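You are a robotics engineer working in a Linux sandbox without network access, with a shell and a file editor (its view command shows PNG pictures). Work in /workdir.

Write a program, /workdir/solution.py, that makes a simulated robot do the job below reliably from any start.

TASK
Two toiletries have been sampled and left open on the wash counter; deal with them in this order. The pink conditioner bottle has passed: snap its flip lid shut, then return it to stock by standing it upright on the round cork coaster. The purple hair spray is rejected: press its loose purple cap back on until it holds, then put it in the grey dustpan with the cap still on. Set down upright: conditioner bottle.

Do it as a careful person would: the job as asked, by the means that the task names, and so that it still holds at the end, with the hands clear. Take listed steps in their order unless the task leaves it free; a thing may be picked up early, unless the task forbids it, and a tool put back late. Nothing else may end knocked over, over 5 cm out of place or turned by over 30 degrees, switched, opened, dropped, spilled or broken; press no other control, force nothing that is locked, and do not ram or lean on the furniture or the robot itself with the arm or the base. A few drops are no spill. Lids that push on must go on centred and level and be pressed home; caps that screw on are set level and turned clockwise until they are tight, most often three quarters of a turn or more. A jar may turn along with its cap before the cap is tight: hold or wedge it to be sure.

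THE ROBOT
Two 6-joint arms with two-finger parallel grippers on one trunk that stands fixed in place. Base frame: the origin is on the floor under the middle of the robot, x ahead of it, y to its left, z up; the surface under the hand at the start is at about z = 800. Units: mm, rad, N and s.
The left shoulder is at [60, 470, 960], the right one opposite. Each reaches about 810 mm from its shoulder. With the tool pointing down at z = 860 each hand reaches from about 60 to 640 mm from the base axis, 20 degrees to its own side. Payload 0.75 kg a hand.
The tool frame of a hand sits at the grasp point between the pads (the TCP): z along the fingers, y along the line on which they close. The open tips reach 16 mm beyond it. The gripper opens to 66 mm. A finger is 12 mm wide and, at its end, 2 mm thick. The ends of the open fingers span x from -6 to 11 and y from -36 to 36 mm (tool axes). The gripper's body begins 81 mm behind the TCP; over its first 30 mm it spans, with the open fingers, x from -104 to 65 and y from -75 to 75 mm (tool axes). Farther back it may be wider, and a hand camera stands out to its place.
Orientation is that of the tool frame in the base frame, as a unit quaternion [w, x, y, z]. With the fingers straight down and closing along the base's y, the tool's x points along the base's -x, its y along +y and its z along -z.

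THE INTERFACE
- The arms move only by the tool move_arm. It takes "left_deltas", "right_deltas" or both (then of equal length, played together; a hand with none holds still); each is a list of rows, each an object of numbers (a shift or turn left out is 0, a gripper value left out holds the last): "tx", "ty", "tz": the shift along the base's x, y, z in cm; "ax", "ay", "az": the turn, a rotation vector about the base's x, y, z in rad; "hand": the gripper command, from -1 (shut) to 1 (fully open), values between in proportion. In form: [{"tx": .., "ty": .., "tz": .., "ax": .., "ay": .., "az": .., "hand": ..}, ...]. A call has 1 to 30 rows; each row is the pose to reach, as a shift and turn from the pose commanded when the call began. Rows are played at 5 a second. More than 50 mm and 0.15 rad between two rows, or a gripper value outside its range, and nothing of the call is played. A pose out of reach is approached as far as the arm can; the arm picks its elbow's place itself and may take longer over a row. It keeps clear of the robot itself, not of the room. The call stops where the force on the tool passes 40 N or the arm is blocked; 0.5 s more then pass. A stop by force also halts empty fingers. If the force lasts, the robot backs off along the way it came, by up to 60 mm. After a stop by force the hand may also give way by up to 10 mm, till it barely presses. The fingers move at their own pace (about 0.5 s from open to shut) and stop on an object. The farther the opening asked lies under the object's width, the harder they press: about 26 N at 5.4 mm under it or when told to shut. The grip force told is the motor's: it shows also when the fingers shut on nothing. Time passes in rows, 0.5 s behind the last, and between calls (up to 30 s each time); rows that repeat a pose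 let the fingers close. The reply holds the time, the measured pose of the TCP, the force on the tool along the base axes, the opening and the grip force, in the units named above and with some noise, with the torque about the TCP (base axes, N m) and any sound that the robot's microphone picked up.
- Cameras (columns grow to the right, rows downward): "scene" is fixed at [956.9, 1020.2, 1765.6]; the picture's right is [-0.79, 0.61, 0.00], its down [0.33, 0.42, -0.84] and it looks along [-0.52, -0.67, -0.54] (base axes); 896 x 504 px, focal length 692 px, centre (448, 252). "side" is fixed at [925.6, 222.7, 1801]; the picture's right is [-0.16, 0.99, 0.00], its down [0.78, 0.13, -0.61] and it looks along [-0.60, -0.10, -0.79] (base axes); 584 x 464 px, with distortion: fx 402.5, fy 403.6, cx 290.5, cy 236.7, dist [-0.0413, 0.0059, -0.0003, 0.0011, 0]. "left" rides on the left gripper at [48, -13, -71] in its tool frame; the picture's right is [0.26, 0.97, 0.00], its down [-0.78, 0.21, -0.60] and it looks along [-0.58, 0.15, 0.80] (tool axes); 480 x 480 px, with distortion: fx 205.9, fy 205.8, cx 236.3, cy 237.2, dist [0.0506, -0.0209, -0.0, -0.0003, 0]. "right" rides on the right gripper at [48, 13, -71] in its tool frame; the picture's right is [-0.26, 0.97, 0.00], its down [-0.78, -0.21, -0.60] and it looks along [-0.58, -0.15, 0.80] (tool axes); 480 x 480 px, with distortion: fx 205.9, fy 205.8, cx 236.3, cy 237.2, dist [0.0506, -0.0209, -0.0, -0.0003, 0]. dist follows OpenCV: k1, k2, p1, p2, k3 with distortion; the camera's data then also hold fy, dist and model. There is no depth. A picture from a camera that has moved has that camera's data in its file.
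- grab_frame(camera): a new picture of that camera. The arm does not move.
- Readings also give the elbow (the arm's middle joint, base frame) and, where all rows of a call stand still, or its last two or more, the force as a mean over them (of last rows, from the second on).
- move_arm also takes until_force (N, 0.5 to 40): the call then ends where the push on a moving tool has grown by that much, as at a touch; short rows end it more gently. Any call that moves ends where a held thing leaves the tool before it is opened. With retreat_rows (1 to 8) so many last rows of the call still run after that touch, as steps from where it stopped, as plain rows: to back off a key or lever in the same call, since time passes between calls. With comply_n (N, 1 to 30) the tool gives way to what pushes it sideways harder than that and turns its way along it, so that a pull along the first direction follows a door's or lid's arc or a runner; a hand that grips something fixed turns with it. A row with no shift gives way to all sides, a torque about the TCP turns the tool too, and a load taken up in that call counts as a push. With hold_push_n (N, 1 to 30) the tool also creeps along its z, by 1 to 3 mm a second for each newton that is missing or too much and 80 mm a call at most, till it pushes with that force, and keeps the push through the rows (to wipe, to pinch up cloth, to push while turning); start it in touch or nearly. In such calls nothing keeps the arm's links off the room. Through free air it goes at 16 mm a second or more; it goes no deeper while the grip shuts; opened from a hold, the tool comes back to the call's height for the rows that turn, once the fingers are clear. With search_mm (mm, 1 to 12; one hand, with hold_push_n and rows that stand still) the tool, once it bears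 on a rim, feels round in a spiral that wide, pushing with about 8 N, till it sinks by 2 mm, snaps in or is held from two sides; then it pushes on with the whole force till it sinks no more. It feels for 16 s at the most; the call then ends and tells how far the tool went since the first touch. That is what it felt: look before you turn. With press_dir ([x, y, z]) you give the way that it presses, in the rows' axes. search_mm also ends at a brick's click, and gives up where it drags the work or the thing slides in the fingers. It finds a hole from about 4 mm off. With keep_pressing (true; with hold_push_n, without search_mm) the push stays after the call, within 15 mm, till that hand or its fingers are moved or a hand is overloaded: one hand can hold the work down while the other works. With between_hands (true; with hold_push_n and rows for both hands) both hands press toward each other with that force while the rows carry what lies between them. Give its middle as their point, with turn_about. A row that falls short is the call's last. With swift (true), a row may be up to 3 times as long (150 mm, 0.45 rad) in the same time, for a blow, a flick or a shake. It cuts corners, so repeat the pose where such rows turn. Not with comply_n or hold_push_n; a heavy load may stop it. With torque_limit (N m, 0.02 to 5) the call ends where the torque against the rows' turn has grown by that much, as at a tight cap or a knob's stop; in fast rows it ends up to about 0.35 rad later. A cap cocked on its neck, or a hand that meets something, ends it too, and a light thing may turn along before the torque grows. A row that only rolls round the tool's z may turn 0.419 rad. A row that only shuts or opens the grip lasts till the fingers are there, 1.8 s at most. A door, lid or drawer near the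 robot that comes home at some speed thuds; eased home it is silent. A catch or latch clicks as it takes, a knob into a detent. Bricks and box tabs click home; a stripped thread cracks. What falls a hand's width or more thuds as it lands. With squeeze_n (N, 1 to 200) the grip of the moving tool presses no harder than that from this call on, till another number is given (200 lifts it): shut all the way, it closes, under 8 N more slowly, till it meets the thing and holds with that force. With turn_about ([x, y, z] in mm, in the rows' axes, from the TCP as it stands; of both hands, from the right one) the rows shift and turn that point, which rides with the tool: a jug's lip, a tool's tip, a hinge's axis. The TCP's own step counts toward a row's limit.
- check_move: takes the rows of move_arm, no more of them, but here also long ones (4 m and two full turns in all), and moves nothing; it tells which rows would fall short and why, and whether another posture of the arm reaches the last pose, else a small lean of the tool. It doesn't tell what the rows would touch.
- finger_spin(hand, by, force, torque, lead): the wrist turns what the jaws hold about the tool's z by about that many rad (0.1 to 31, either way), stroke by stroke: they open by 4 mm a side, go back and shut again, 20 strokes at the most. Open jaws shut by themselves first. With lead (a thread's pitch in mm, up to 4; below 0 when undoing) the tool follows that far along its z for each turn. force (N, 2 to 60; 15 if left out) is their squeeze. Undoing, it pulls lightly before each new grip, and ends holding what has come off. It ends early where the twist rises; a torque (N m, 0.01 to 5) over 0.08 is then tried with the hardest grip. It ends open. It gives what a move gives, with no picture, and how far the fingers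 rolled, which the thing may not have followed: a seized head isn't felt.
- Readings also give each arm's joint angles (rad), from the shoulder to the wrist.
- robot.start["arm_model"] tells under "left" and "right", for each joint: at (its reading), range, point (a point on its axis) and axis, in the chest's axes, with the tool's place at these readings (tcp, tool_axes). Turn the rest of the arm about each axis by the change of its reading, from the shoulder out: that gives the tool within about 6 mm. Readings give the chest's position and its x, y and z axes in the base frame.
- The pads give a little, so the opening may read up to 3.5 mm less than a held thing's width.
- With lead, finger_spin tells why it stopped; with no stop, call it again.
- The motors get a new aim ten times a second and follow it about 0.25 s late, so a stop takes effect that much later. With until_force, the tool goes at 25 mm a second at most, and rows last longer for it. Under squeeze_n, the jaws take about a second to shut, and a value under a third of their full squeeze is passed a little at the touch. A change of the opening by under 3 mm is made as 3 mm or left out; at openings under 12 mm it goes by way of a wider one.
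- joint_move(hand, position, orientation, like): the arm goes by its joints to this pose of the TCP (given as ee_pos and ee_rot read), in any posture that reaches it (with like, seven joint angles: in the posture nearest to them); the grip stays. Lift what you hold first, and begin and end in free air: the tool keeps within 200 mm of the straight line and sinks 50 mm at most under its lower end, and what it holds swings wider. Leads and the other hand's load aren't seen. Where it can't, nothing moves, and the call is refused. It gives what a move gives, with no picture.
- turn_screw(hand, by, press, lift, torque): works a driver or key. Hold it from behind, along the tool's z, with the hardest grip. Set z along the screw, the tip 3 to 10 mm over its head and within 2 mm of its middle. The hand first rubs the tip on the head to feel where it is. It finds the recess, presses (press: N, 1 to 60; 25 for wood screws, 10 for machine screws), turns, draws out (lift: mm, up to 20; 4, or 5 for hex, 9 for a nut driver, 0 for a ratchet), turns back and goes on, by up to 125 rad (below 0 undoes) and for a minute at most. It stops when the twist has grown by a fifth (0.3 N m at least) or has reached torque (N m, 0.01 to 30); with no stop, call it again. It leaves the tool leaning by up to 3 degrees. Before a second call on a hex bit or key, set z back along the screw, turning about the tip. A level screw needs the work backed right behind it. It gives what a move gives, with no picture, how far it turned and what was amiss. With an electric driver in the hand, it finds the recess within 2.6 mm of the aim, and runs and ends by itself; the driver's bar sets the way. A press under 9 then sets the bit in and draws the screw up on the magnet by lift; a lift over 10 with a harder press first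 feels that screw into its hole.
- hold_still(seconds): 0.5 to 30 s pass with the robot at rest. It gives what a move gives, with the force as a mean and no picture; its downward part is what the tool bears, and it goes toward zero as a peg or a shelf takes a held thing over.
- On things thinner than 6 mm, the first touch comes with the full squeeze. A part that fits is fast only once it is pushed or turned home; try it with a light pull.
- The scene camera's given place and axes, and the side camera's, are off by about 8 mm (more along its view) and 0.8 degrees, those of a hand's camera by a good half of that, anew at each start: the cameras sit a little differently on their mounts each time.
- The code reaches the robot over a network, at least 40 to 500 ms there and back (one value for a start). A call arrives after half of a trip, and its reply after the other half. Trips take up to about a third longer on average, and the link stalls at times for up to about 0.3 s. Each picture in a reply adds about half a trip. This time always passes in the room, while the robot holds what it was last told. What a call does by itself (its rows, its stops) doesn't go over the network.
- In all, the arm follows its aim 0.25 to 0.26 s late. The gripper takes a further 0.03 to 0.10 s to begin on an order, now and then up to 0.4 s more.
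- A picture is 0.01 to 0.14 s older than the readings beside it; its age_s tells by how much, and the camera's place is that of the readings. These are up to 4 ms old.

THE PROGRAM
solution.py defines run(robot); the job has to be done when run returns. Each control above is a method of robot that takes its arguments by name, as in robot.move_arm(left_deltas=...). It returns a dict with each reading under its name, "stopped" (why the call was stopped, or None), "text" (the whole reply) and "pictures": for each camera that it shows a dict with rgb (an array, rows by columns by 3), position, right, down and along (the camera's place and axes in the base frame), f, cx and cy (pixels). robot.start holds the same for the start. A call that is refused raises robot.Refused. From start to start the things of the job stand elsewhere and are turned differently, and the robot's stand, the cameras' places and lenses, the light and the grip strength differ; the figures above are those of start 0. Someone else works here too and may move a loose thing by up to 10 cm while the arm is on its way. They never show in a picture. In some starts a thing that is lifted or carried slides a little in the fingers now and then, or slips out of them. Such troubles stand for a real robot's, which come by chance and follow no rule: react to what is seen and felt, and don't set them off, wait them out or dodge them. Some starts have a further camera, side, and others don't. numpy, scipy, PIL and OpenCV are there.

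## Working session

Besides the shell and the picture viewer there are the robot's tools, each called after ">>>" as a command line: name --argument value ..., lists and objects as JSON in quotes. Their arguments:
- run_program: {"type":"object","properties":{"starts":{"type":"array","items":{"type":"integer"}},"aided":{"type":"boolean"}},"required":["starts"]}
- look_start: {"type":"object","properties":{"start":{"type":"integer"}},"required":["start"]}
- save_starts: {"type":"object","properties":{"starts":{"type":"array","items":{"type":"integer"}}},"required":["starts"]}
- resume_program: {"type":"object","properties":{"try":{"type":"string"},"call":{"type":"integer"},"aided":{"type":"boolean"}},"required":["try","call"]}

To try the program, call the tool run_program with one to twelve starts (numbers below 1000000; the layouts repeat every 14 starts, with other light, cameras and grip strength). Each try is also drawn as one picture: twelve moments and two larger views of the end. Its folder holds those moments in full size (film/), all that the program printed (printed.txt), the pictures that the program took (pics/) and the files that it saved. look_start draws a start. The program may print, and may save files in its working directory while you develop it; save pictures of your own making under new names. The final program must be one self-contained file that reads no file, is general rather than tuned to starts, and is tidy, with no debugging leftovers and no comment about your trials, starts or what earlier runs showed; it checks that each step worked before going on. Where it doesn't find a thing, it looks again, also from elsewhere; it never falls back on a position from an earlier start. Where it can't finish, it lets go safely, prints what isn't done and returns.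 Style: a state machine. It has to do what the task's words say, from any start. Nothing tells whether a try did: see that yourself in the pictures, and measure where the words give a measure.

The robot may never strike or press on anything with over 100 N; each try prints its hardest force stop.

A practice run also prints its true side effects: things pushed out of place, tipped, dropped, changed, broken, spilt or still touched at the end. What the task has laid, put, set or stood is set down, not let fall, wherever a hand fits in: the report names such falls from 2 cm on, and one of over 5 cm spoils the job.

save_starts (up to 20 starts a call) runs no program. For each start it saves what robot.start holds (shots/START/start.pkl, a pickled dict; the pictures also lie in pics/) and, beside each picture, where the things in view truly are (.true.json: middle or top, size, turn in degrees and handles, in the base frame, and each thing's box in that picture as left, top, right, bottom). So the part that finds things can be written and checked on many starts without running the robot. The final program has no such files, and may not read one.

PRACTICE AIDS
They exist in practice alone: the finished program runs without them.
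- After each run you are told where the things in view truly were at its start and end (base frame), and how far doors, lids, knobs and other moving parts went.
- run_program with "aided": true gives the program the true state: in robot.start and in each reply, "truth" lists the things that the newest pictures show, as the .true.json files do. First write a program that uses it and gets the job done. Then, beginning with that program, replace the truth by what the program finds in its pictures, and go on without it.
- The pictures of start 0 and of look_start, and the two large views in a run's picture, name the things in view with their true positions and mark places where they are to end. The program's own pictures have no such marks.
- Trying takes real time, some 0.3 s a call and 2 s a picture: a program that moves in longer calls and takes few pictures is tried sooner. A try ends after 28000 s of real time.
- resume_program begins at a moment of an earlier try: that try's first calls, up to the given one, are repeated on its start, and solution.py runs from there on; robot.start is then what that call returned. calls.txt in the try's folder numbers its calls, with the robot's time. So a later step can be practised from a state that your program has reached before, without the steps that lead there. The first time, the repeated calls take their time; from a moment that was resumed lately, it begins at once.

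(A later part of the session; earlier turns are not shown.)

View /workdir/runs/013_start0/seen0.jpg

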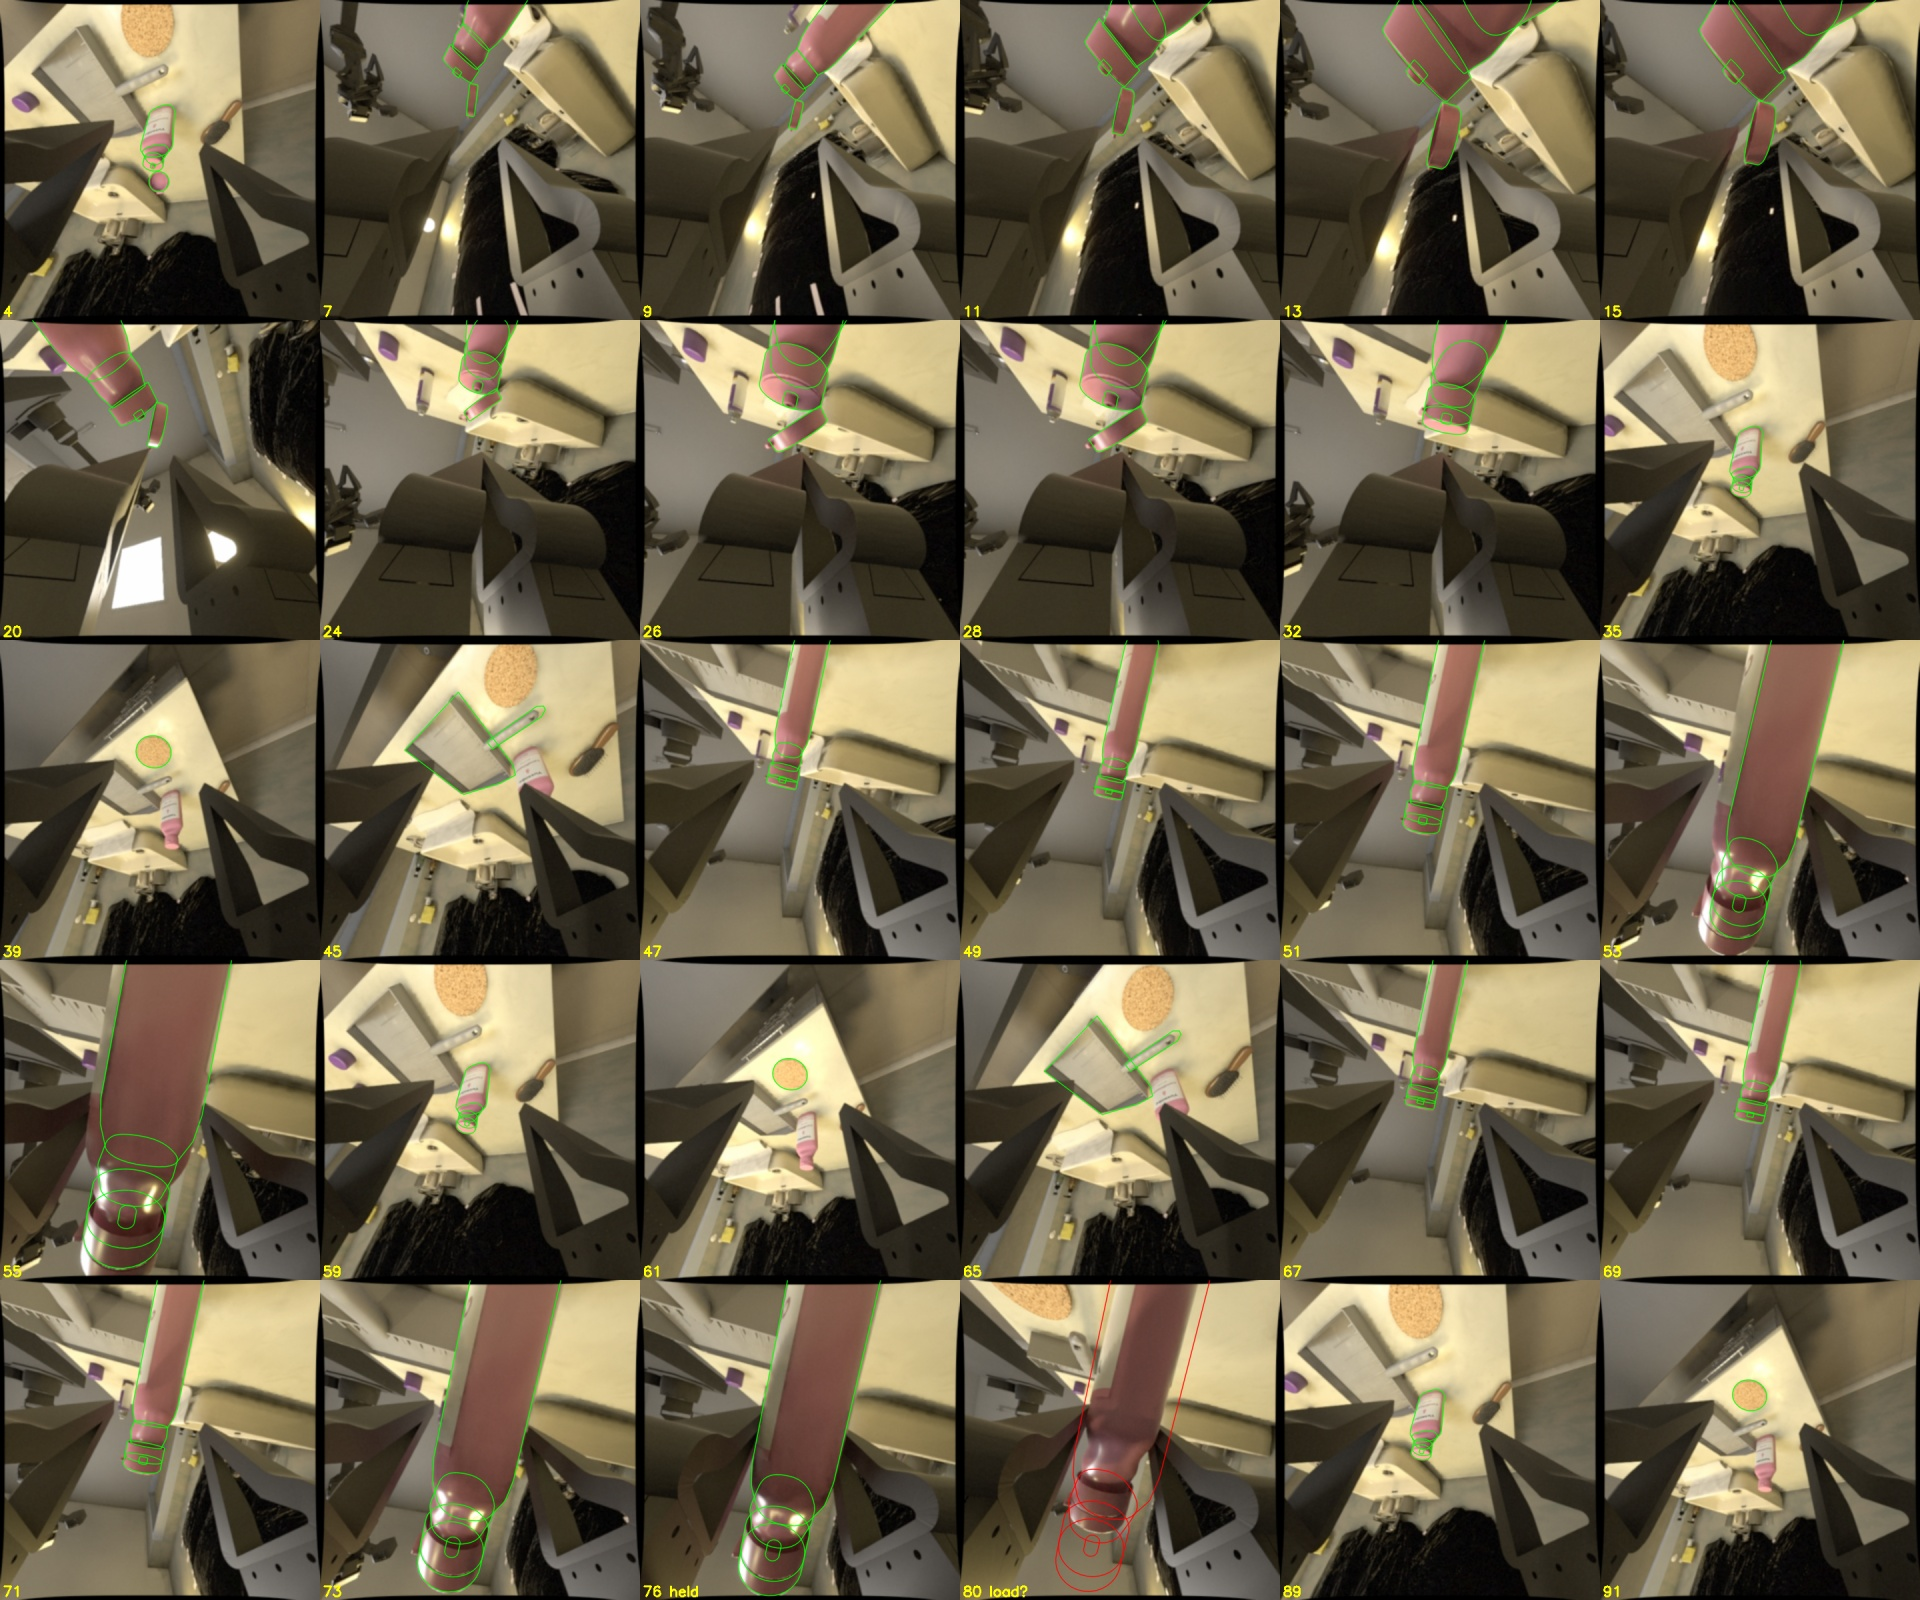

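```bash
cd /workdir; wc -l dev/p*.py; cat dev/build.sh; cat dev/p1_vision.py
```

```text
  414 dev/p1_old.py
  468 dev/p1_vision.py
  199 dev/p2_motion.py
  471 dev/p3_job.py
   90 dev/p4_debug.py
 1642 total
#!/bin/bash
cd /workdir
if [ "$1" = final ]; then cat dev/p1_vision.py dev/p2_motion.py dev/p3_job.py > solution.py; else cat dev/p1_vision.py dev/p2_motion.py dev/p3_job.py dev/p4_debug.py > solution.py; fi
python3 -c "import ast,sys; ast.parse(open('solution.py').read()); import solution" && wc -l solution.py; rm -rf __pycache__
"""Shut the conditioner and stand it on the coaster; cap the hair spray and put it in the dustpan.

Things are found by their colours and then measured by fitting their outlines to the pictures.
Lengths are in mm and angles in rad, in the robot's base frame.
"""
from collections import Counter
from dataclasses import dataclass, replace

import cv2
import numpy as np
from scipy.spatial.transform import Rotation

COUNTER = 800.0
WORK_AREA = ((200, 720), (-620, 520))
UP = np.array([0.0, 0.0, 1.0])
DEG = np.pi / 180


# ---------------------------------------------------------------- geometry

def unit(v):
    return np.asarray(v, float) / np.linalg.norm(v)


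def heading(yaw):
    return np.array([np.cos(yaw), np.sin(yaw), 0.0])


def bearing(v):
    return np.arctan2(v[1], v[0])


def apart(a, b):
    """Distance between two points, seen from above."""
    return np.hypot(a[0] - b[0], a[1] - b[1])


def turn(vector):
    return cv2.Rodrigues(np.asarray(vector, float))[0]


def rotvec(matrix):
    return Rotation.from_matrix(matrix).as_rotvec()


def righting(axis):
    """The rotation vector that stands an axis upright."""
    across = np.cross(axis, UP)
    return across * np.arccos(np.clip(axis[2], -1, 1)) / max(np.linalg.norm(across), 1e-9)


def tool(yaw, pitch):
    """Orientation of a hand that points along yaw, raised by pitch from straight down."""
    return Rotation.from_euler("ZY", [yaw, np.pi - pitch]).as_matrix()


def ramp(x, low, high):
    return np.clip((x - low) / (high - low), 0, 1)


def grid(*axes):
    return np.stack(np.meshgrid(*axes, indexing="ij"), -1).reshape(-1, len(axes)).astype(float)


# ---------------------------------------------------------------- shapes
# A shape is a list of convex parts, each an array of points, standing on z = 0.

def rings(*levels):
    """Convex part through the rings (z, radius) or (z, half depth, half width, squareness)."""
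    angle = np.linspace(0, 2 * np.pi, 40, endpoint=False)
    circle = np.c_[np.cos(angle), np.sin(angle)]
    points = []
    for z, *size in levels:
        depth, width, power = size if len(size) == 3 else (size[0], size[0], 2)
        ring = np.sign(circle) * np.abs(circle) ** (2 / power) * [depth, width]
        points.append(np.c_[ring, np.full(len(ring), z)])
    return np.concatenate(points)


def finger(opening, side, whole=False):
    """One finger in the tool frame: its tapering end, or all of it."""
    points = [grid([-1.9, 7.8], [0, 2], [16.5]), grid([-16.8, 16.4], [4, 19.5], [-25])]
    if whole:
        points.append(grid([-20, 24], [2, 45], [-55]))
    return (np.concatenate(points) + [0, opening / 2, 0]) * [1, side, 1]


@dataclass(frozen=True, eq=False)
class Kind:
    """What a thing looks like. Each probe is (weight, colour, points that should show it)."""
    name: str
    parts: list
    colour: str
    probes: list
    radius: float
    height: float
    round: bool = True
    layered: bool = False
    least_fit: float = 0.58


HINGE = np.array([21.0, 0.0, 196.0])
FLIP_LID = rings((194.3, 20.4), (203.4, 20.4), (204.8, 19.2)) - HINGE
LID_MIDDLE = 3.6
CAP_SEAT = 122.5

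BOTTLE = Kind(
    "conditioner bottle",
    [rings((0, 19.7, 34.6, 2.5), (6, 22.2, 38, 2.5), (137, 22.2, 38, 2.5), (147, 20.7, 36.8, 2.5),
           (157, 17.4, 30.4, 2.4)),
     rings((157, 17.4, 30.4, 2.4), (168, 19.6, 21.7, 2.2), (180, 16.8)),
     rings((179.3, 20.4), (194.9, 20.4)),
     rings((194, 4.5), (200.2, 4.5))],
    "pink",
    [(0.8, "pink", grid([12], [-11, 0, 11], [135, 150, 165, 178, 190])),
     (0.2, "pink", grid([20], [-11, 0, 11], [6])),
     (-0.5, "pink", grid([0], [-50, 50], [20, 70, 120, 150, 175])),
     (-0.3, "pink", grid([50], [-12, 12], [-4]))],
    radius=38, height=205, round=False, least_fit=0.5)

CAP = Kind(
    "purple cap",
    [rings((0, 22.8), (39, 23), (41.1, 22.2), (43, 20))],
    "purple",
    [(1.0, "purple", np.r_[grid([18], [-13, 0, 13], [7, 21, 35]), grid([-12, 5], [-11, 11], [43])]),
     (-0.4, "purple", grid([0], [-33, 33], [10, 35])),
     (-0.7, "solid", np.r_[grid([36], [-12, 12], [-4]), grid([-32], [-12, 12], [51])])],
    radius=24, height=43)

CAN_BODY = rings((3, 22.6), (119, 22.6))
CAN_FRONT = grid([16], [-14, 0, 14], [10, 30, 50, 70, 90, 110])
CAN_PROBES = [(0.35, "solid", CAN_FRONT),
              (-1.0, "pink", CAN_FRONT),
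              (0.35, "purplish", grid([19], [-12, 0, 12], [114])),
              (0.2, "purplish", grid([19], [-12, 0, 12], [8])),
              (-0.45, "solid", grid([0], [-33, 33], [25, 55, 85, 115])),
              (-0.15, "purple", grid([36], [-12, 12], [-4]))]

CAN = Kind(
    "hair spray",
    [CAN_BODY, rings((119, 22.6), (122, 22.2), (131, 19.4), (138.5, 16.1), (142, 16.1)),
     rings((146, 6.8), (154, 6.8))],
    None,
    CAN_PROBES + [(0.2, "solid", grid([14], [-9, 0, 9], [130])),
                  (-0.6, "purple", grid([-4, 6], [-7, 7], [140, 152]))],
    radius=24, height=154, layered=True)

CAPPED_CAN = Kind(
    "hair spray",
    [np.r_[CAN_BODY, CAP.parts[0] + CAP_SEAT * UP]],
    None,
    CAN_PROBES + [(0.5, "purple", grid([18], [-12, 0, 12], [132, 145, 158])),
                  (-0.3, "purple", grid([-32], [-12, 12], [174]))],
    radius=24, height=166)

COASTER = Kind(
    "coaster",
    [rings((0, 50), (6, 50))],
    "cork",
    [(1.0, "cork", rings((6, 41))[::2]), (-1.0, "cork", rings((3, 61))[::2])],
    radius=50, height=6, least_fit=0.45)

PAN_LIP, PAN_BACK, PAN_END, PAN_HALF_WIDTH = -133.5, 84.0, 208.0, 121.0
DUSTPAN = Kind(
    "dustpan",
    [np.r_[grid([PAN_LIP], [-122, 122], [0, 2]), grid([PAN_BACK], [-119, 119], [0, 48]),
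           grid([35], [-120, 120], [48])],
     np.r_[grid([80], [-9.5, 9.5], [40, 50]), grid([198], [-9.5, 9.5], [47, 57]),
           grid([PAN_END], [-4, 4], [53])]],
    "solid",
    [(0.6, "grey", grid([-70, -35, 0, 30], [-80, -40, 0, 40, 80], [5])),
     (0.4, "dark", grid([-122, -103], [-100, -50, 0, 50, 100], [3])),
     (0.2, "solid", grid([120, 140, 160, 180], [0], [50])),
     (-0.4, "solid", np.r_[grid([-152], [-100, -50, 0, 50, 100], [0]), grid([-115], [-140, 140], [0])])],
    radius=120, height=64, round=False, least_fit=0.42)


@dataclass
class Thing:
    """A thing as last seen: the middle of its foot, its yaw and the angle of its flip lid.

    lean is the turn of the picture that makes it stand upright; fit and colour tell, from 0 to 1,
    how well its outline and its colours were matched.
    """
    kind: Kind
    foot: np.ndarray
    yaw: float = 0.0
    lid: float = 0.0
    lean: np.ndarray = None
    fit: float = 0.0
    colour: float = 0.0

    @property
    def sure(self):
        return self.fit > self.kind.least_fit and self.colour > 0.35

    def point(self, local):
        return self.foot + np.asarray(local, float) @ turn(self.yaw * UP).T

    def local(self, point):
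        return (point - self.foot) @ turn(self.yaw * UP)

    def lid_point(self, along, out, angle):
        """A point so far along the flip lid from its hinge and so far out of it, at a lid angle."""
        return self.point(HINGE + turn([0, angle, 0]) @ [-along, 0, out])

    def local_parts(self):
        lid = [FLIP_LID @ turn([0, self.lid, 0]).T + HINGE] if self.kind is BOTTLE else []
        return self.kind.parts + lid


# ---------------------------------------------------------------- pictures

def lookup(image, pixels):
    """Values of an image at any array of pixel positions; zero outside it."""
    flat = pixels.reshape(len(pixels), -1, 2).astype(np.float32)
    blocks = [cv2.remap(image, flat[i:i + 30000], None, cv2.INTER_LINEAR) for i in range(0, len(flat), 30000)]
    return np.concatenate(blocks).reshape(pixels.shape[:-1] + image.shape[2:])


class View:
    """A picture freed of distortion, with maps of the colours that matter.

    For a hand's camera, arm supplies the true place of the camera on the hand and the lean by
    which the hand differs from its readings.
    """

    def __init__(self, picture, arm=None):
        self.focal = np.array([picture["f"], picture.get("fy", picture["f"])])
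        self.centre = np.array([picture["cx"], picture["cy"]])
        self.axes = np.array([picture["right"], picture["down"], picture["along"]], float)
        self.origin = np.array(picture["position"], float)
        rgb = np.asarray(picture["rgb"])[..., :3].astype(np.float32)
        free = np.ones(rgb.shape[:2], np.float32)
        if picture.get("dist") is not None:
            lens = np.r_[np.c_[np.diag(self.focal), self.centre], [[0, 0, 1]]]
            rgb, free = (cv2.undistort(a, lens, np.array(picture["dist"], float)) for a in (rgb, free))
        self.rgb = cv2.GaussianBlur(rgb, (0, 0), 0.7)
        self.free = (free > 0.99).astype(np.float32)
        self.on_hand, self.pivot, self.lean = arm is not None, self.origin, np.zeros(2)
        if arm:
            self.pivot, self.lean = arm.pos, arm.lean
            self.origin = self.origin + arm.read_rot @ arm.mount
        self.colours = self.classify()

    def project(self, points):
        seen = (points - self.origin) @ self.axes.T
        return seen[..., :2] / np.maximum(seen[..., 2:], 8.0) * self.focal + self.centre

    def tilted(self, points, lean):
        """Where points appear to lie for a hand that leans by so much more than it reads."""
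        return self.pivot + (points - self.pivot) @ turn([lean[0], lean[1], 0])

    def parts(self, thing):
        lean = self.lean if thing.lean is None else thing.lean
        return [self.tilted(thing.point(part), lean) for part in thing.local_parts()]

    def silhouette(self, parts):
        mask = np.zeros_like(self.free)
        for part in parts:
            cv2.fillConvexPoly(mask, cv2.convexHull(np.int32(self.project(part).round())), 1)
        return mask

    def hide(self, parts):
        """Take no notice of what lies behind these parts."""
        self.free = self.free * (1 - self.silhouette(parts))
        self.colours = {name: value * self.free for name, value in self.colours.items()}

    def classify(self):
        """Colour maps from 0 to 1, judged against the bare counter so that the light cancels."""
        log = np.log(self.rgb + 4)
        tone = np.dstack([log[..., 0] - log[..., 1], log[..., 2] - log[..., 1], log[..., 1]])
        pixels = self.project(grid(np.arange(240, 620, 8), np.arange(-500, 400, 8), [COUNTER]))
        samples = lookup(tone, pixels)[lookup(self.free, pixels) > 0.99]
        samples = samples[np.abs(samples[:, 0] + 0.27 * samples[:, 1]) < 0.22]
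        if len(samples) < 200:
            samples = tone[::8, ::8].reshape(-1, 3)
        counter = np.median(samples[samples[:, 2] >= np.percentile(samples[:, 2], 75)], axis=0)
        red, blue, light = np.moveaxis(tone - counter, 2, 0)
        tint = red + 0.27 * blue
        plain = ramp(tint, 0.12, 0.06)
        maps = {
            "pink": ramp(tint, 0.2, 0.35) * ramp(red - 0.8 * blue, 0, 0.1) * ramp(blue, -0.1, 0.05),
            "purple": ramp(tint, 0.07, 0.2) * ramp(blue - red, -0.03, 0.08),
            "cork": ramp(tint, 0.06, 0.12) * ramp(blue, -0.06, -0.15) * ramp(light, -1.0, -0.75),
            "grey": plain * ramp(light, -0.9, -0.7) * ramp(light, -0.1, -0.25) * ramp(blue, 0.0, 0.08),
            "dark": plain * ramp(light, -0.6, -0.85) * ramp(light, -1.9, -1.6),
            "solid": 1 - plain * ramp(light, -0.4, -0.17),
        }
        maps["purplish"] = cv2.dilate(ramp(tint, 0.05, 0.13) * ramp(blue - red, -0.05, 0.05), np.ones((3, 3)))
        return {name: (value * self.free).astype(np.float32) for name, value in maps.items()}


class Outline:
    """Points along the visible outline of a shape, with the picture's edges across them."""

    def __init__(self, view, parts, layered=False):
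        pixels = view.project(np.concatenate(parts)).astype(np.float32)
        starts = np.cumsum([0] + [len(part) for part in parts])
        hulls = [i + cv2.convexHull(pixels[i:j], returnPoints=False)[:, 0] for i, j in zip(starts, starts[1:])]
        a, b = np.concatenate(hulls), np.concatenate([np.roll(hull, -1) for hull in hulls])
        step = pixels[b] - pixels[a]
        length = np.linalg.norm(step, axis=1) + 1e-6
        normal = step[:, ::-1] * [1, -1] / length[:, None]
        length = np.minimum(length, 600)
        ends = np.cumsum(length)
        marks = np.arange(0, ends[-1], 2.0)
        edge = np.minimum(np.searchsorted(ends, marks), len(ends) - 1)
        share = ((ends[edge] - marks) / length[edge])[:, None]
        at = pixels[b[edge]] - share * step[edge]

        firsts = np.cumsum([0] + [len(hull) for hull in hulls[:-1]])
        beyond = (at + 0.7 * normal[edge]) @ normal.T - (pixels[a] * normal).sum(1)
        clear = np.maximum.reduceat(beyond, firsts, axis=1) > 0
        if layered:
            clear[:, 0] = True
        keep = clear.all(1)
        for offset in (3, -3):
            keep &= lookup(view.free, at + offset * normal[edge]) > 0.99
        keep = np.flatnonzero(keep)
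        keep = keep[::1 + len(keep) // 240]
        self.view, self.at, self.share = view, at[keep], share[keep]
        self.a, self.b, self.normal = a[edge[keep]], b[edge[keep]], normal[edge[keep]]

    def blend(self, values):
        """Values given at the shape's points, carried over to the points of the outline."""
        return values[self.a] * self.share + values[self.b] * (1 - self.share)

    def offsets(self, parts):
        """How far outward, in pixels, the outline's points lie when the shape has moved."""
        return ((self.blend(self.view.project(np.concatenate(parts))) - self.at) * self.normal).sum(1)

    def edges(self, reach, cue):
        """Place and strength of the edges within reach; cue marks what the inside looks like."""
        steps = np.arange(-reach - 3, reach + 4)
        pixels = self.at[:, None] + steps[:, None] * self.normal[:, None]
        along = 1.5 * self.normal[:, None, ::-1] * [1, -1]
        rgb = sum(lookup(self.view.rgb, pixels + k * along) for k in (-1, 0, 1)) / 3
        change = np.linalg.norm(rgb[:, 2:] - rgb[:, :-2], axis=2)
        before, here, after = change[:, 1:-3], change[:, 2:-2], change[:, 3:-1]
        contrast = here / (rgb[:, 3:-3].mean(2) + 25)
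        strength = contrast ** 2 / (contrast ** 2 + 0.12 ** 2) * ((here > before) & (here >= after))
        free = lookup(self.view.free, pixels)
        strength *= free[:, :-6] * free[:, 6:]
        if cue is not None:
            inside = lookup(cue, pixels)
            strength *= np.clip(0.2 + 1.5 * (inside[:, :-6] - inside[:, 6:]), 0.1, 1)
        peak = 0.5 * (before - after) / np.minimum(before - 2 * here + after, -1e-6)
        return steps[3:-3] + np.clip(peak, -0.5, 0.5), strength


def fit_outline(view, shape, guess, spread, reach, cue, usable, layered=False):
    """Adjust the parameters of shape(), known to within spread, until its outline lies on edges.

    Only the outline between usable points of the shape counts. Returns the parameters and the
    share of that outline which found an edge.
    """
    guess, spread = np.array(guess, float), np.array(spread, float)
    free = np.flatnonzero(spread)
    x = guess.copy()
    for blurs in ((reach / 3, reach / 4, reach / 6), (reach / 6, 3, 2.5), (2, 1.5, 1.2), (1.2, 1, 1)):
        outline = Outline(view, shape(x), layered)
        if len(outline.at) < 16:
            return x, 0.0
        where, strength = outline.edges(int(3 * blurs[0] + 3), cue)
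        use = usable(outline)
        nudges = np.diag(spread / 100)[free]
        slope = np.column_stack([100 * outline.offsets(shape(x + nudge)) for nudge in nudges])
        strain, move = (x - guess)[free] / spread[free], np.zeros(len(free))
        for blur in np.maximum(np.repeat(blurs, 3), 1):
            miss = where - (slope @ move)[:, None]
            pull = strength * np.exp(-0.5 * (miss / blur) ** 2)
            found = use * pull.sum(1) / (pull.sum(1) + 0.15)
            weighted = slope.T * found * 0.3 / blur ** 2
            miss = (pull * miss).sum(1) / (pull.sum(1) + 1e-9)
            move += np.linalg.solve(weighted @ slope + np.eye(len(free)), weighted @ miss - strain - move)
        x[free] += move * spread[free]
    return x, found.sum() / max(use.sum(), 16)


def find_mount(view, arm):
    """How far a hand's camera sits from where it is taken to be, judged by the fingertips."""
    fingers = [finger(arm.opening, side) for side in (1, -1)]
    dark = np.clip(1 - view.rgb.mean(2) / 100, 0, 1)

    def shape(shift):
        return [arm.pos + (part + arm.mount - shift) @ arm.read_rot.T for part in fingers]

    def near_tips(outline):
        return outline.blend(np.concatenate(fingers))[:, 2] > -15

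    fits = [fit_outline(view, shape, guess, [4, 4, 4], 24, dark, near_tips)
            for guess in grid([-4, 0, 4], [-4, 0, 4], [0])]
    return max(fits, key=lambda fit: fit[1])


def colour_score(view, kind, feet, yaws, lean):
    """How well the colours agree with a thing at each of these places, as far as it is in view."""
    if kind is not DUSTPAN:
        yaws = np.arctan2(view.origin[1] - feet[:, 1], view.origin[0] - feet[:, 0])
    cos, sin = np.cos(yaws)[:, None], np.sin(yaws)[:, None]
    score, shown = np.zeros(len(feet)), np.zeros(len(feet))
    for weight, colour, points in kind.probes:
        x, y, z = points.T
        spots = feet[:, None] + np.dstack([x * cos - y * sin, x * sin + y * cos, z + 0 * cos])
        pixels = view.project(view.tilted(spots, lean))
        score += weight * lookup(view.colours[colour], pixels).mean(1)
        shown += max(weight, 0) * lookup(view.free, pixels).mean(1)
    return score, np.maximum(shown, 0.3)


def measure(view, thing, slack=10.0, yaw_slack=8 * DEG, held=False):
    """The thing with its outline fitted to the view, starting from where it is thought to be."""
    kind = thing.kind
    lean_slack = 3 * DEG if held else 2 * DEG * (view.on_hand and kind.height > 50)

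    def placed(x):
        return Thing(kind, x[:3], x[5], x[6], x[3:5])

    def off_label(outline):
        height = outline.blend(np.concatenate(thing.local_parts()))[:, 2]
        return (height < 14) | (height > 112) | (kind is not BOTTLE)

    guess = [*thing.foot, *(thing.lean if held else view.lean), thing.yaw, thing.lid]
    spread = [slack, slack, 7 * view.on_hand, lean_slack, lean_slack,
              yaw_slack * (not kind.round), 8 * DEG * (kind is BOTTLE)]
    distance = np.linalg.norm(thing.foot + kind.height / 2 * UP - view.origin)
    reach = np.clip(1.5 * slack * view.focal[0] / distance, 9, 36)
    x, fit = fit_outline(view, lambda x: view.parts(placed(x)), guess, spread, reach,
                         view.colours.get(kind.colour), off_label, kind.layered)
    score, shown = colour_score(view, kind, x[None, :3], x[5:6], x[3:5])
    return replace(placed(x), fit=fit, colour=score[0] / shown[0])


def with_lid_found(view, bottle):
    """The bottle with the hinge side and lid angle that best explain the pink around its top."""
    gain = (view.colours["pink"] - 0.4 * view.free) * (1 - view.silhouette(view.parts(bottle)[:-1]))
    options = [replace(bottle, yaw=bottle.yaw + spin, lid=lid)
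               for spin, lid in grid([0, np.pi], np.arange(0, 151, 6) * DEG)]
    gains = np.array([(gain * view.silhouette(view.parts(option)[-1:])).sum() for option in options])
    return options[np.argmax(gains)]


def search(view, kind, near=None, within=160):
    """The best match for a kind of thing standing on the counter, anywhere or near a point."""
    step = 12 if kind is DUSTPAN else 5
    yaws = np.arange(0, 360, 12) * DEG if kind is DUSTPAN else [0]
    places = grid(np.arange(*WORK_AREA[0], step), np.arange(*WORK_AREA[1], step), [COUNTER], yaws)
    if near is not None:
        places = places[apart(places.T, near) < within]
    if len(places) == 0:
        return None
    score, shown = colour_score(view, kind, places[:, :3], places[:, 3], view.lean)
    scores = score / np.sqrt(shown)
    matches = []
    for _ in range(1 if kind is BOTTLE else 3):
        best = np.argmax(scores)
        if scores[best] < 0.2:
            break
        foot, yaw = places[best, :3], places[best, 3]
        scores[apart(places.T, foot) < 25] = 0
        if kind is BOTTLE:
            for yaw in np.arange(0, 180, 30) * DEG:
                body = measure(view, Thing(kind, foot, yaw), yaw_slack=15 * DEG)
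                matches.append(measure(view, with_lid_found(view, body), yaw_slack=15 * DEG))
        else:
            matches.append(measure(view, Thing(kind, foot, yaw), yaw_slack=15 * DEG))
    return max((m for m in matches if m.sure), key=lambda m: m.fit * m.colour, default=None)
```

```bash
cd /workdir; cat dev/p2_motion.py
```

```text
# ---------------------------------------------------------------- arms

class Setback(Exception):
    """A step went otherwise than planned, so the scene has to be looked at afresh."""


UPPER_ARM, FOREARM, WRIST_TO_TCP = 305.9, 300.0, 200.0
OPEN = 66.0
FINGERTIP = np.array([5.0, 0.0, 16.5])
HAND_BODY = np.r_[grid(np.linspace(-104, 65, 8), np.linspace(-75, 75, 7), [-81, -111]),
                  grid([-20, 24], [-75, -55, 55, 75], [-62]),
                  grid([35, 62], [-35, 0, 35], [-62]),
                  grid([-45, 0, 45], [-45, 0, 45], [-150, -200])]


def line(start, end, step):
    """Evenly spaced poses (position, orientation) after start, up to end."""
    shift, spin = end[0] - start[0], rotvec(end[1] @ start[1].T)
    count = int(np.ceil(max(np.linalg.norm(shift) / step, np.linalg.norm(spin) / 0.09, 1)))
    return [(start[0] + t * shift, turn(t * spin) @ start[1]) for t in np.arange(1, count + 1) / count]


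def backed(pose, distance):
    """The pose drawn back along the fingers."""
    return pose[0] - distance * pose[1][:, 2], pose[1]


class Arm:
    """One arm, moved so as to make up for its soft joints, with its camera and its load.

    lean is the turn from the hand's readings to its true attitude; poses given to the arm are true
    ones. aim is the pose that the motors hold, and lag how far the three big joints trail it.
    """

    def __init__(self, robot, side):
        self.robot, self.side = robot, side
        self.shoulder = np.array([60.0, 470.0 if side == "left" else -470.0, 960.0])
        self.lean, self.mount, self.mount_fit = np.zeros(2), np.zeros(3), 0.55
        self.load, self.heard = None, ""
        self.read(robot.start)
        self.lag = self.friction(self.joints(self.pos, self.read_rot)).mean(0)
        self.aim = self.led(self.pos, self.read_rot, self.lag)

    def read(self, reply):
        w, x, y, z = reply[f"{self.side}_ee_rot"]
        self.pos = np.array(reply[f"{self.side}_ee_pos"], float)
        self.read_rot = Rotation.from_quat([x, y, z, w]).as_matrix()
        self.opening = reply[f"{self.side}_opening"]
        self.heard += str(reply.get("heard", ""))

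    @property
    def rot(self):
        return turn([*self.lean, 0]) @ self.read_rot

    @property
    def pose(self):
        return self.pos, self.rot

    def wrist(self, pos, rot):
        return pos - WRIST_TO_TCP * rot[:, 2] - self.shoulder

    def joints(self, pos, rot):
        """Swing of the arm, tilt of the upper arm from the vertical, and bend of the elbow."""
        wrist = self.wrist(pos, rot)
        span = np.clip(np.linalg.norm(wrist), 30, UPPER_ARM + FOREARM - 0.5)
        inner = np.arccos((UPPER_ARM ** 2 + span ** 2 - FOREARM ** 2) / (2 * UPPER_ARM * span))
        elbow = np.arccos((span ** 2 - UPPER_ARM ** 2 - FOREARM ** 2) / (2 * UPPER_ARM * FOREARM))
        return np.array([bearing(wrist), np.arctan2(np.hypot(*wrist[:2]), wrist[2]) - inner, elbow])

    def strain(self, pos, rot):
        """A cost that grows when the arm is stretched, folded, or its wrist nearly straight."""
        wrist = self.wrist(pos, rot)
        swing, upper, elbow = self.joints(pos, rot)
        forearm = np.sin(upper + elbow) * heading(swing) + np.cos(upper + elbow) * UP
        bend = np.arccos(np.clip(forearm @ rot[:, 2], -1, 1)) / DEG
        return (0.4 * max(0, np.linalg.norm(wrist) - 540) + 0.3 * max(0, 150 - np.hypot(*wrist[:2]))
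                + 0.4 * max(0, 22 - bend) + 0.5 * max(0, bend - 90))

    @staticmethod
    def friction(joints):
        """The least and the most by which the three big joints trail their aim."""
        upper, fore = np.sin(joints[1]), np.sin(joints[1] + joints[2])
        weight = (17 + (42 if upper > 0 else 15) * upper) * (0.4 + 0.6 * fore)
        elbow = (9 + 10 * fore) * (1 + max(upper, 0))
        return np.array([[-3.5, -weight, -elbow], [3.5, 12 - 5 * upper, 0]]) / 1000

    def led(self, pos, rot, lag):
        """The pose to aim at for the hand to come to this one."""
        swing, upper, _ = self.joints(pos, rot)
        across = heading(swing + np.pi / 2)
        elbow = self.shoulder + UPPER_ARM * (np.sin(upper) * heading(swing) + np.cos(upper) * UP)
        for centre, spin in ((elbow, across * lag[2]), (self.shoulder, across * lag[1]), (self.shoulder, UP * lag[0])):
            pos, rot = centre + turn(spin) @ (pos - centre), turn(spin) @ rot
        return pos, rot

    def row(self, pos, rot):
        values = np.r_[(pos - self.aim[0]) / 10, rotvec(rot @ self.aim[1].T)]
        return dict(zip(("tx", "ty", "tz", "ax", "ay", "az"), map(float, values)))

    def send(self, rows, **options):
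        reply = self.robot.move_arm(**{f"{self.side}_deltas": rows}, **options)
        self.read(reply)
        return reply["stopped"]

    def reaches(self, poses):
        rows = [self.row(pos, turn([*-self.lean, 0]) @ rot) for pos, rot in poses]
        return f"{self.side} hand would fall short" not in self.robot.check_move(**{f"{self.side}_deltas": rows})

    def follow(self, path, pressing=False):
        """Go through the poses; pressing tells that something may keep the hand from the last."""
        for first in range(0, len(path), 29):
            self.play(path[first:first + 29], pressing)
        if not pressing and np.linalg.norm(self.pos - path[-1][0]) > 25:
            raise Setback(f"the {self.side} hand fell short")

    def play(self, path, pressing):
        path = [(self.pos, self.read_rot)] + [(pos, turn([*-self.lean, 0]) @ rot) for pos, rot in path]
        joints = np.array([self.joints(*pose) for pose in path])
        lag, run, way, aims = self.lag, np.zeros(3), np.zeros(3), []
        for pose, here, step in zip(path, joints, np.diff(joints, axis=0, append=joints[-1:])):
            run = np.where(step * run < 0, step, run + step)
            way = np.where(np.abs(run) > 0.0015, np.sign(run), way)
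            low, high = self.friction(here)
            lag = np.where(way > 0, high, np.where(way < 0, low, np.clip(lag, low, high)))
            aims.append(self.led(*pose, lag))
        stopped = self.send([self.row(*aim) for aim in aims])

        if pressing and not stopped:
            self.lag, self.aim = lag, aims[-1]
            return
        reached = self.joints(self.pos, self.read_rot)
        low, high = self.friction(reached)
        trailing = lag + (joints[-1] - reached) * (not stopped)
        slid = (np.abs(run) > 0.004) & (np.abs(reached - joints[0]) > 0.003)
        self.lag = np.clip(np.where(slid, (trailing + 2 * lag) / 3, trailing), low - 0.002, high + 0.002)
        self.aim = self.led(self.pos, self.read_rot, self.lag)
        if stopped:
            raise Setback(f"the {self.side} arm stopped: {stopped}")

    def move(self, pose, step=20, pressing=False):
        self.follow(line(self.pose, pose, step), pressing)

    def shift(self, by, step=20):
        self.move((self.pos + by, self.rot), step)

    def grip(self, opening, squeeze=200):
        self.send([{"hand": float(2 * opening / OPEN - 1)}] * 4, squeeze_n=squeeze)

    def hold(self, thing):
        """Note how a thing lies in the hand: its foot and its axes in the tool frame."""
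        frame = turn([*thing.lean, 0]) @ self.read_rot
        self.load = (thing, (thing.foot - self.pos) @ frame, frame.T @ turn(thing.yaw * UP))

    def held(self):
        """The load as the hand's camera should see it now."""
        thing, foot, axes = self.load
        lean = righting(self.read_rot @ axes[:, 2])
        frame = turn(lean) @ self.read_rot
        return replace(thing, foot=self.pos + frame @ foot, yaw=bearing(frame @ axes[:, 0]), lean=lean[:2])

    def pose_for(self, place, rot):
        """The pose, turned about like rot, in which the load stands upright on a place."""
        _, foot, axes = self.load
        rot = turn(righting(rot @ axes[:, 2])) @ rot
        return place - rot @ foot, rot

    def outer_points(self):
        """Points on the outside of the hand and its load, in the tool frame."""
        points = [HAND_BODY] + [finger(self.opening, side, whole=True) for side in (1, -1)]
        if self.load:
            thing, foot, axes = self.load
            points.append(foot + np.concatenate(thing.local_parts())[::2] @ axes.T)
        return np.concatenate(points)

    def look(self):
        """The view from the hand, past its fingers and its load; both are measured on the way."""
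        picture = self.robot.grab_frame(camera=self.side)["pictures"][self.side]
        view = View(picture, self)
        if self.opening > OPEN - 3 and self.mount_fit < 0.82:
            mount, fit = find_mount(view, self)
            if fit > self.mount_fit:
                self.mount, self.mount_fit = mount, fit
                view = View(picture, self)
        view.hide([self.pos + finger(self.opening, side, whole=True) @ self.read_rot.T for side in (1, -1)])
        if self.load:
            self.check_load(view)
            view.hide(view.parts(self.held()))
        return view

    def check_load(self, view):
        expected = self.held()
        if self.opening < 30:
            raise Setback(f"the {expected.kind.name} slipped out")
        seen = measure(view, expected, slack=4, held=True)
        if not seen.sure:
            raise Setback(f"the {expected.kind.name} is not where it was in the fingers")
        self.hold(seen)
```

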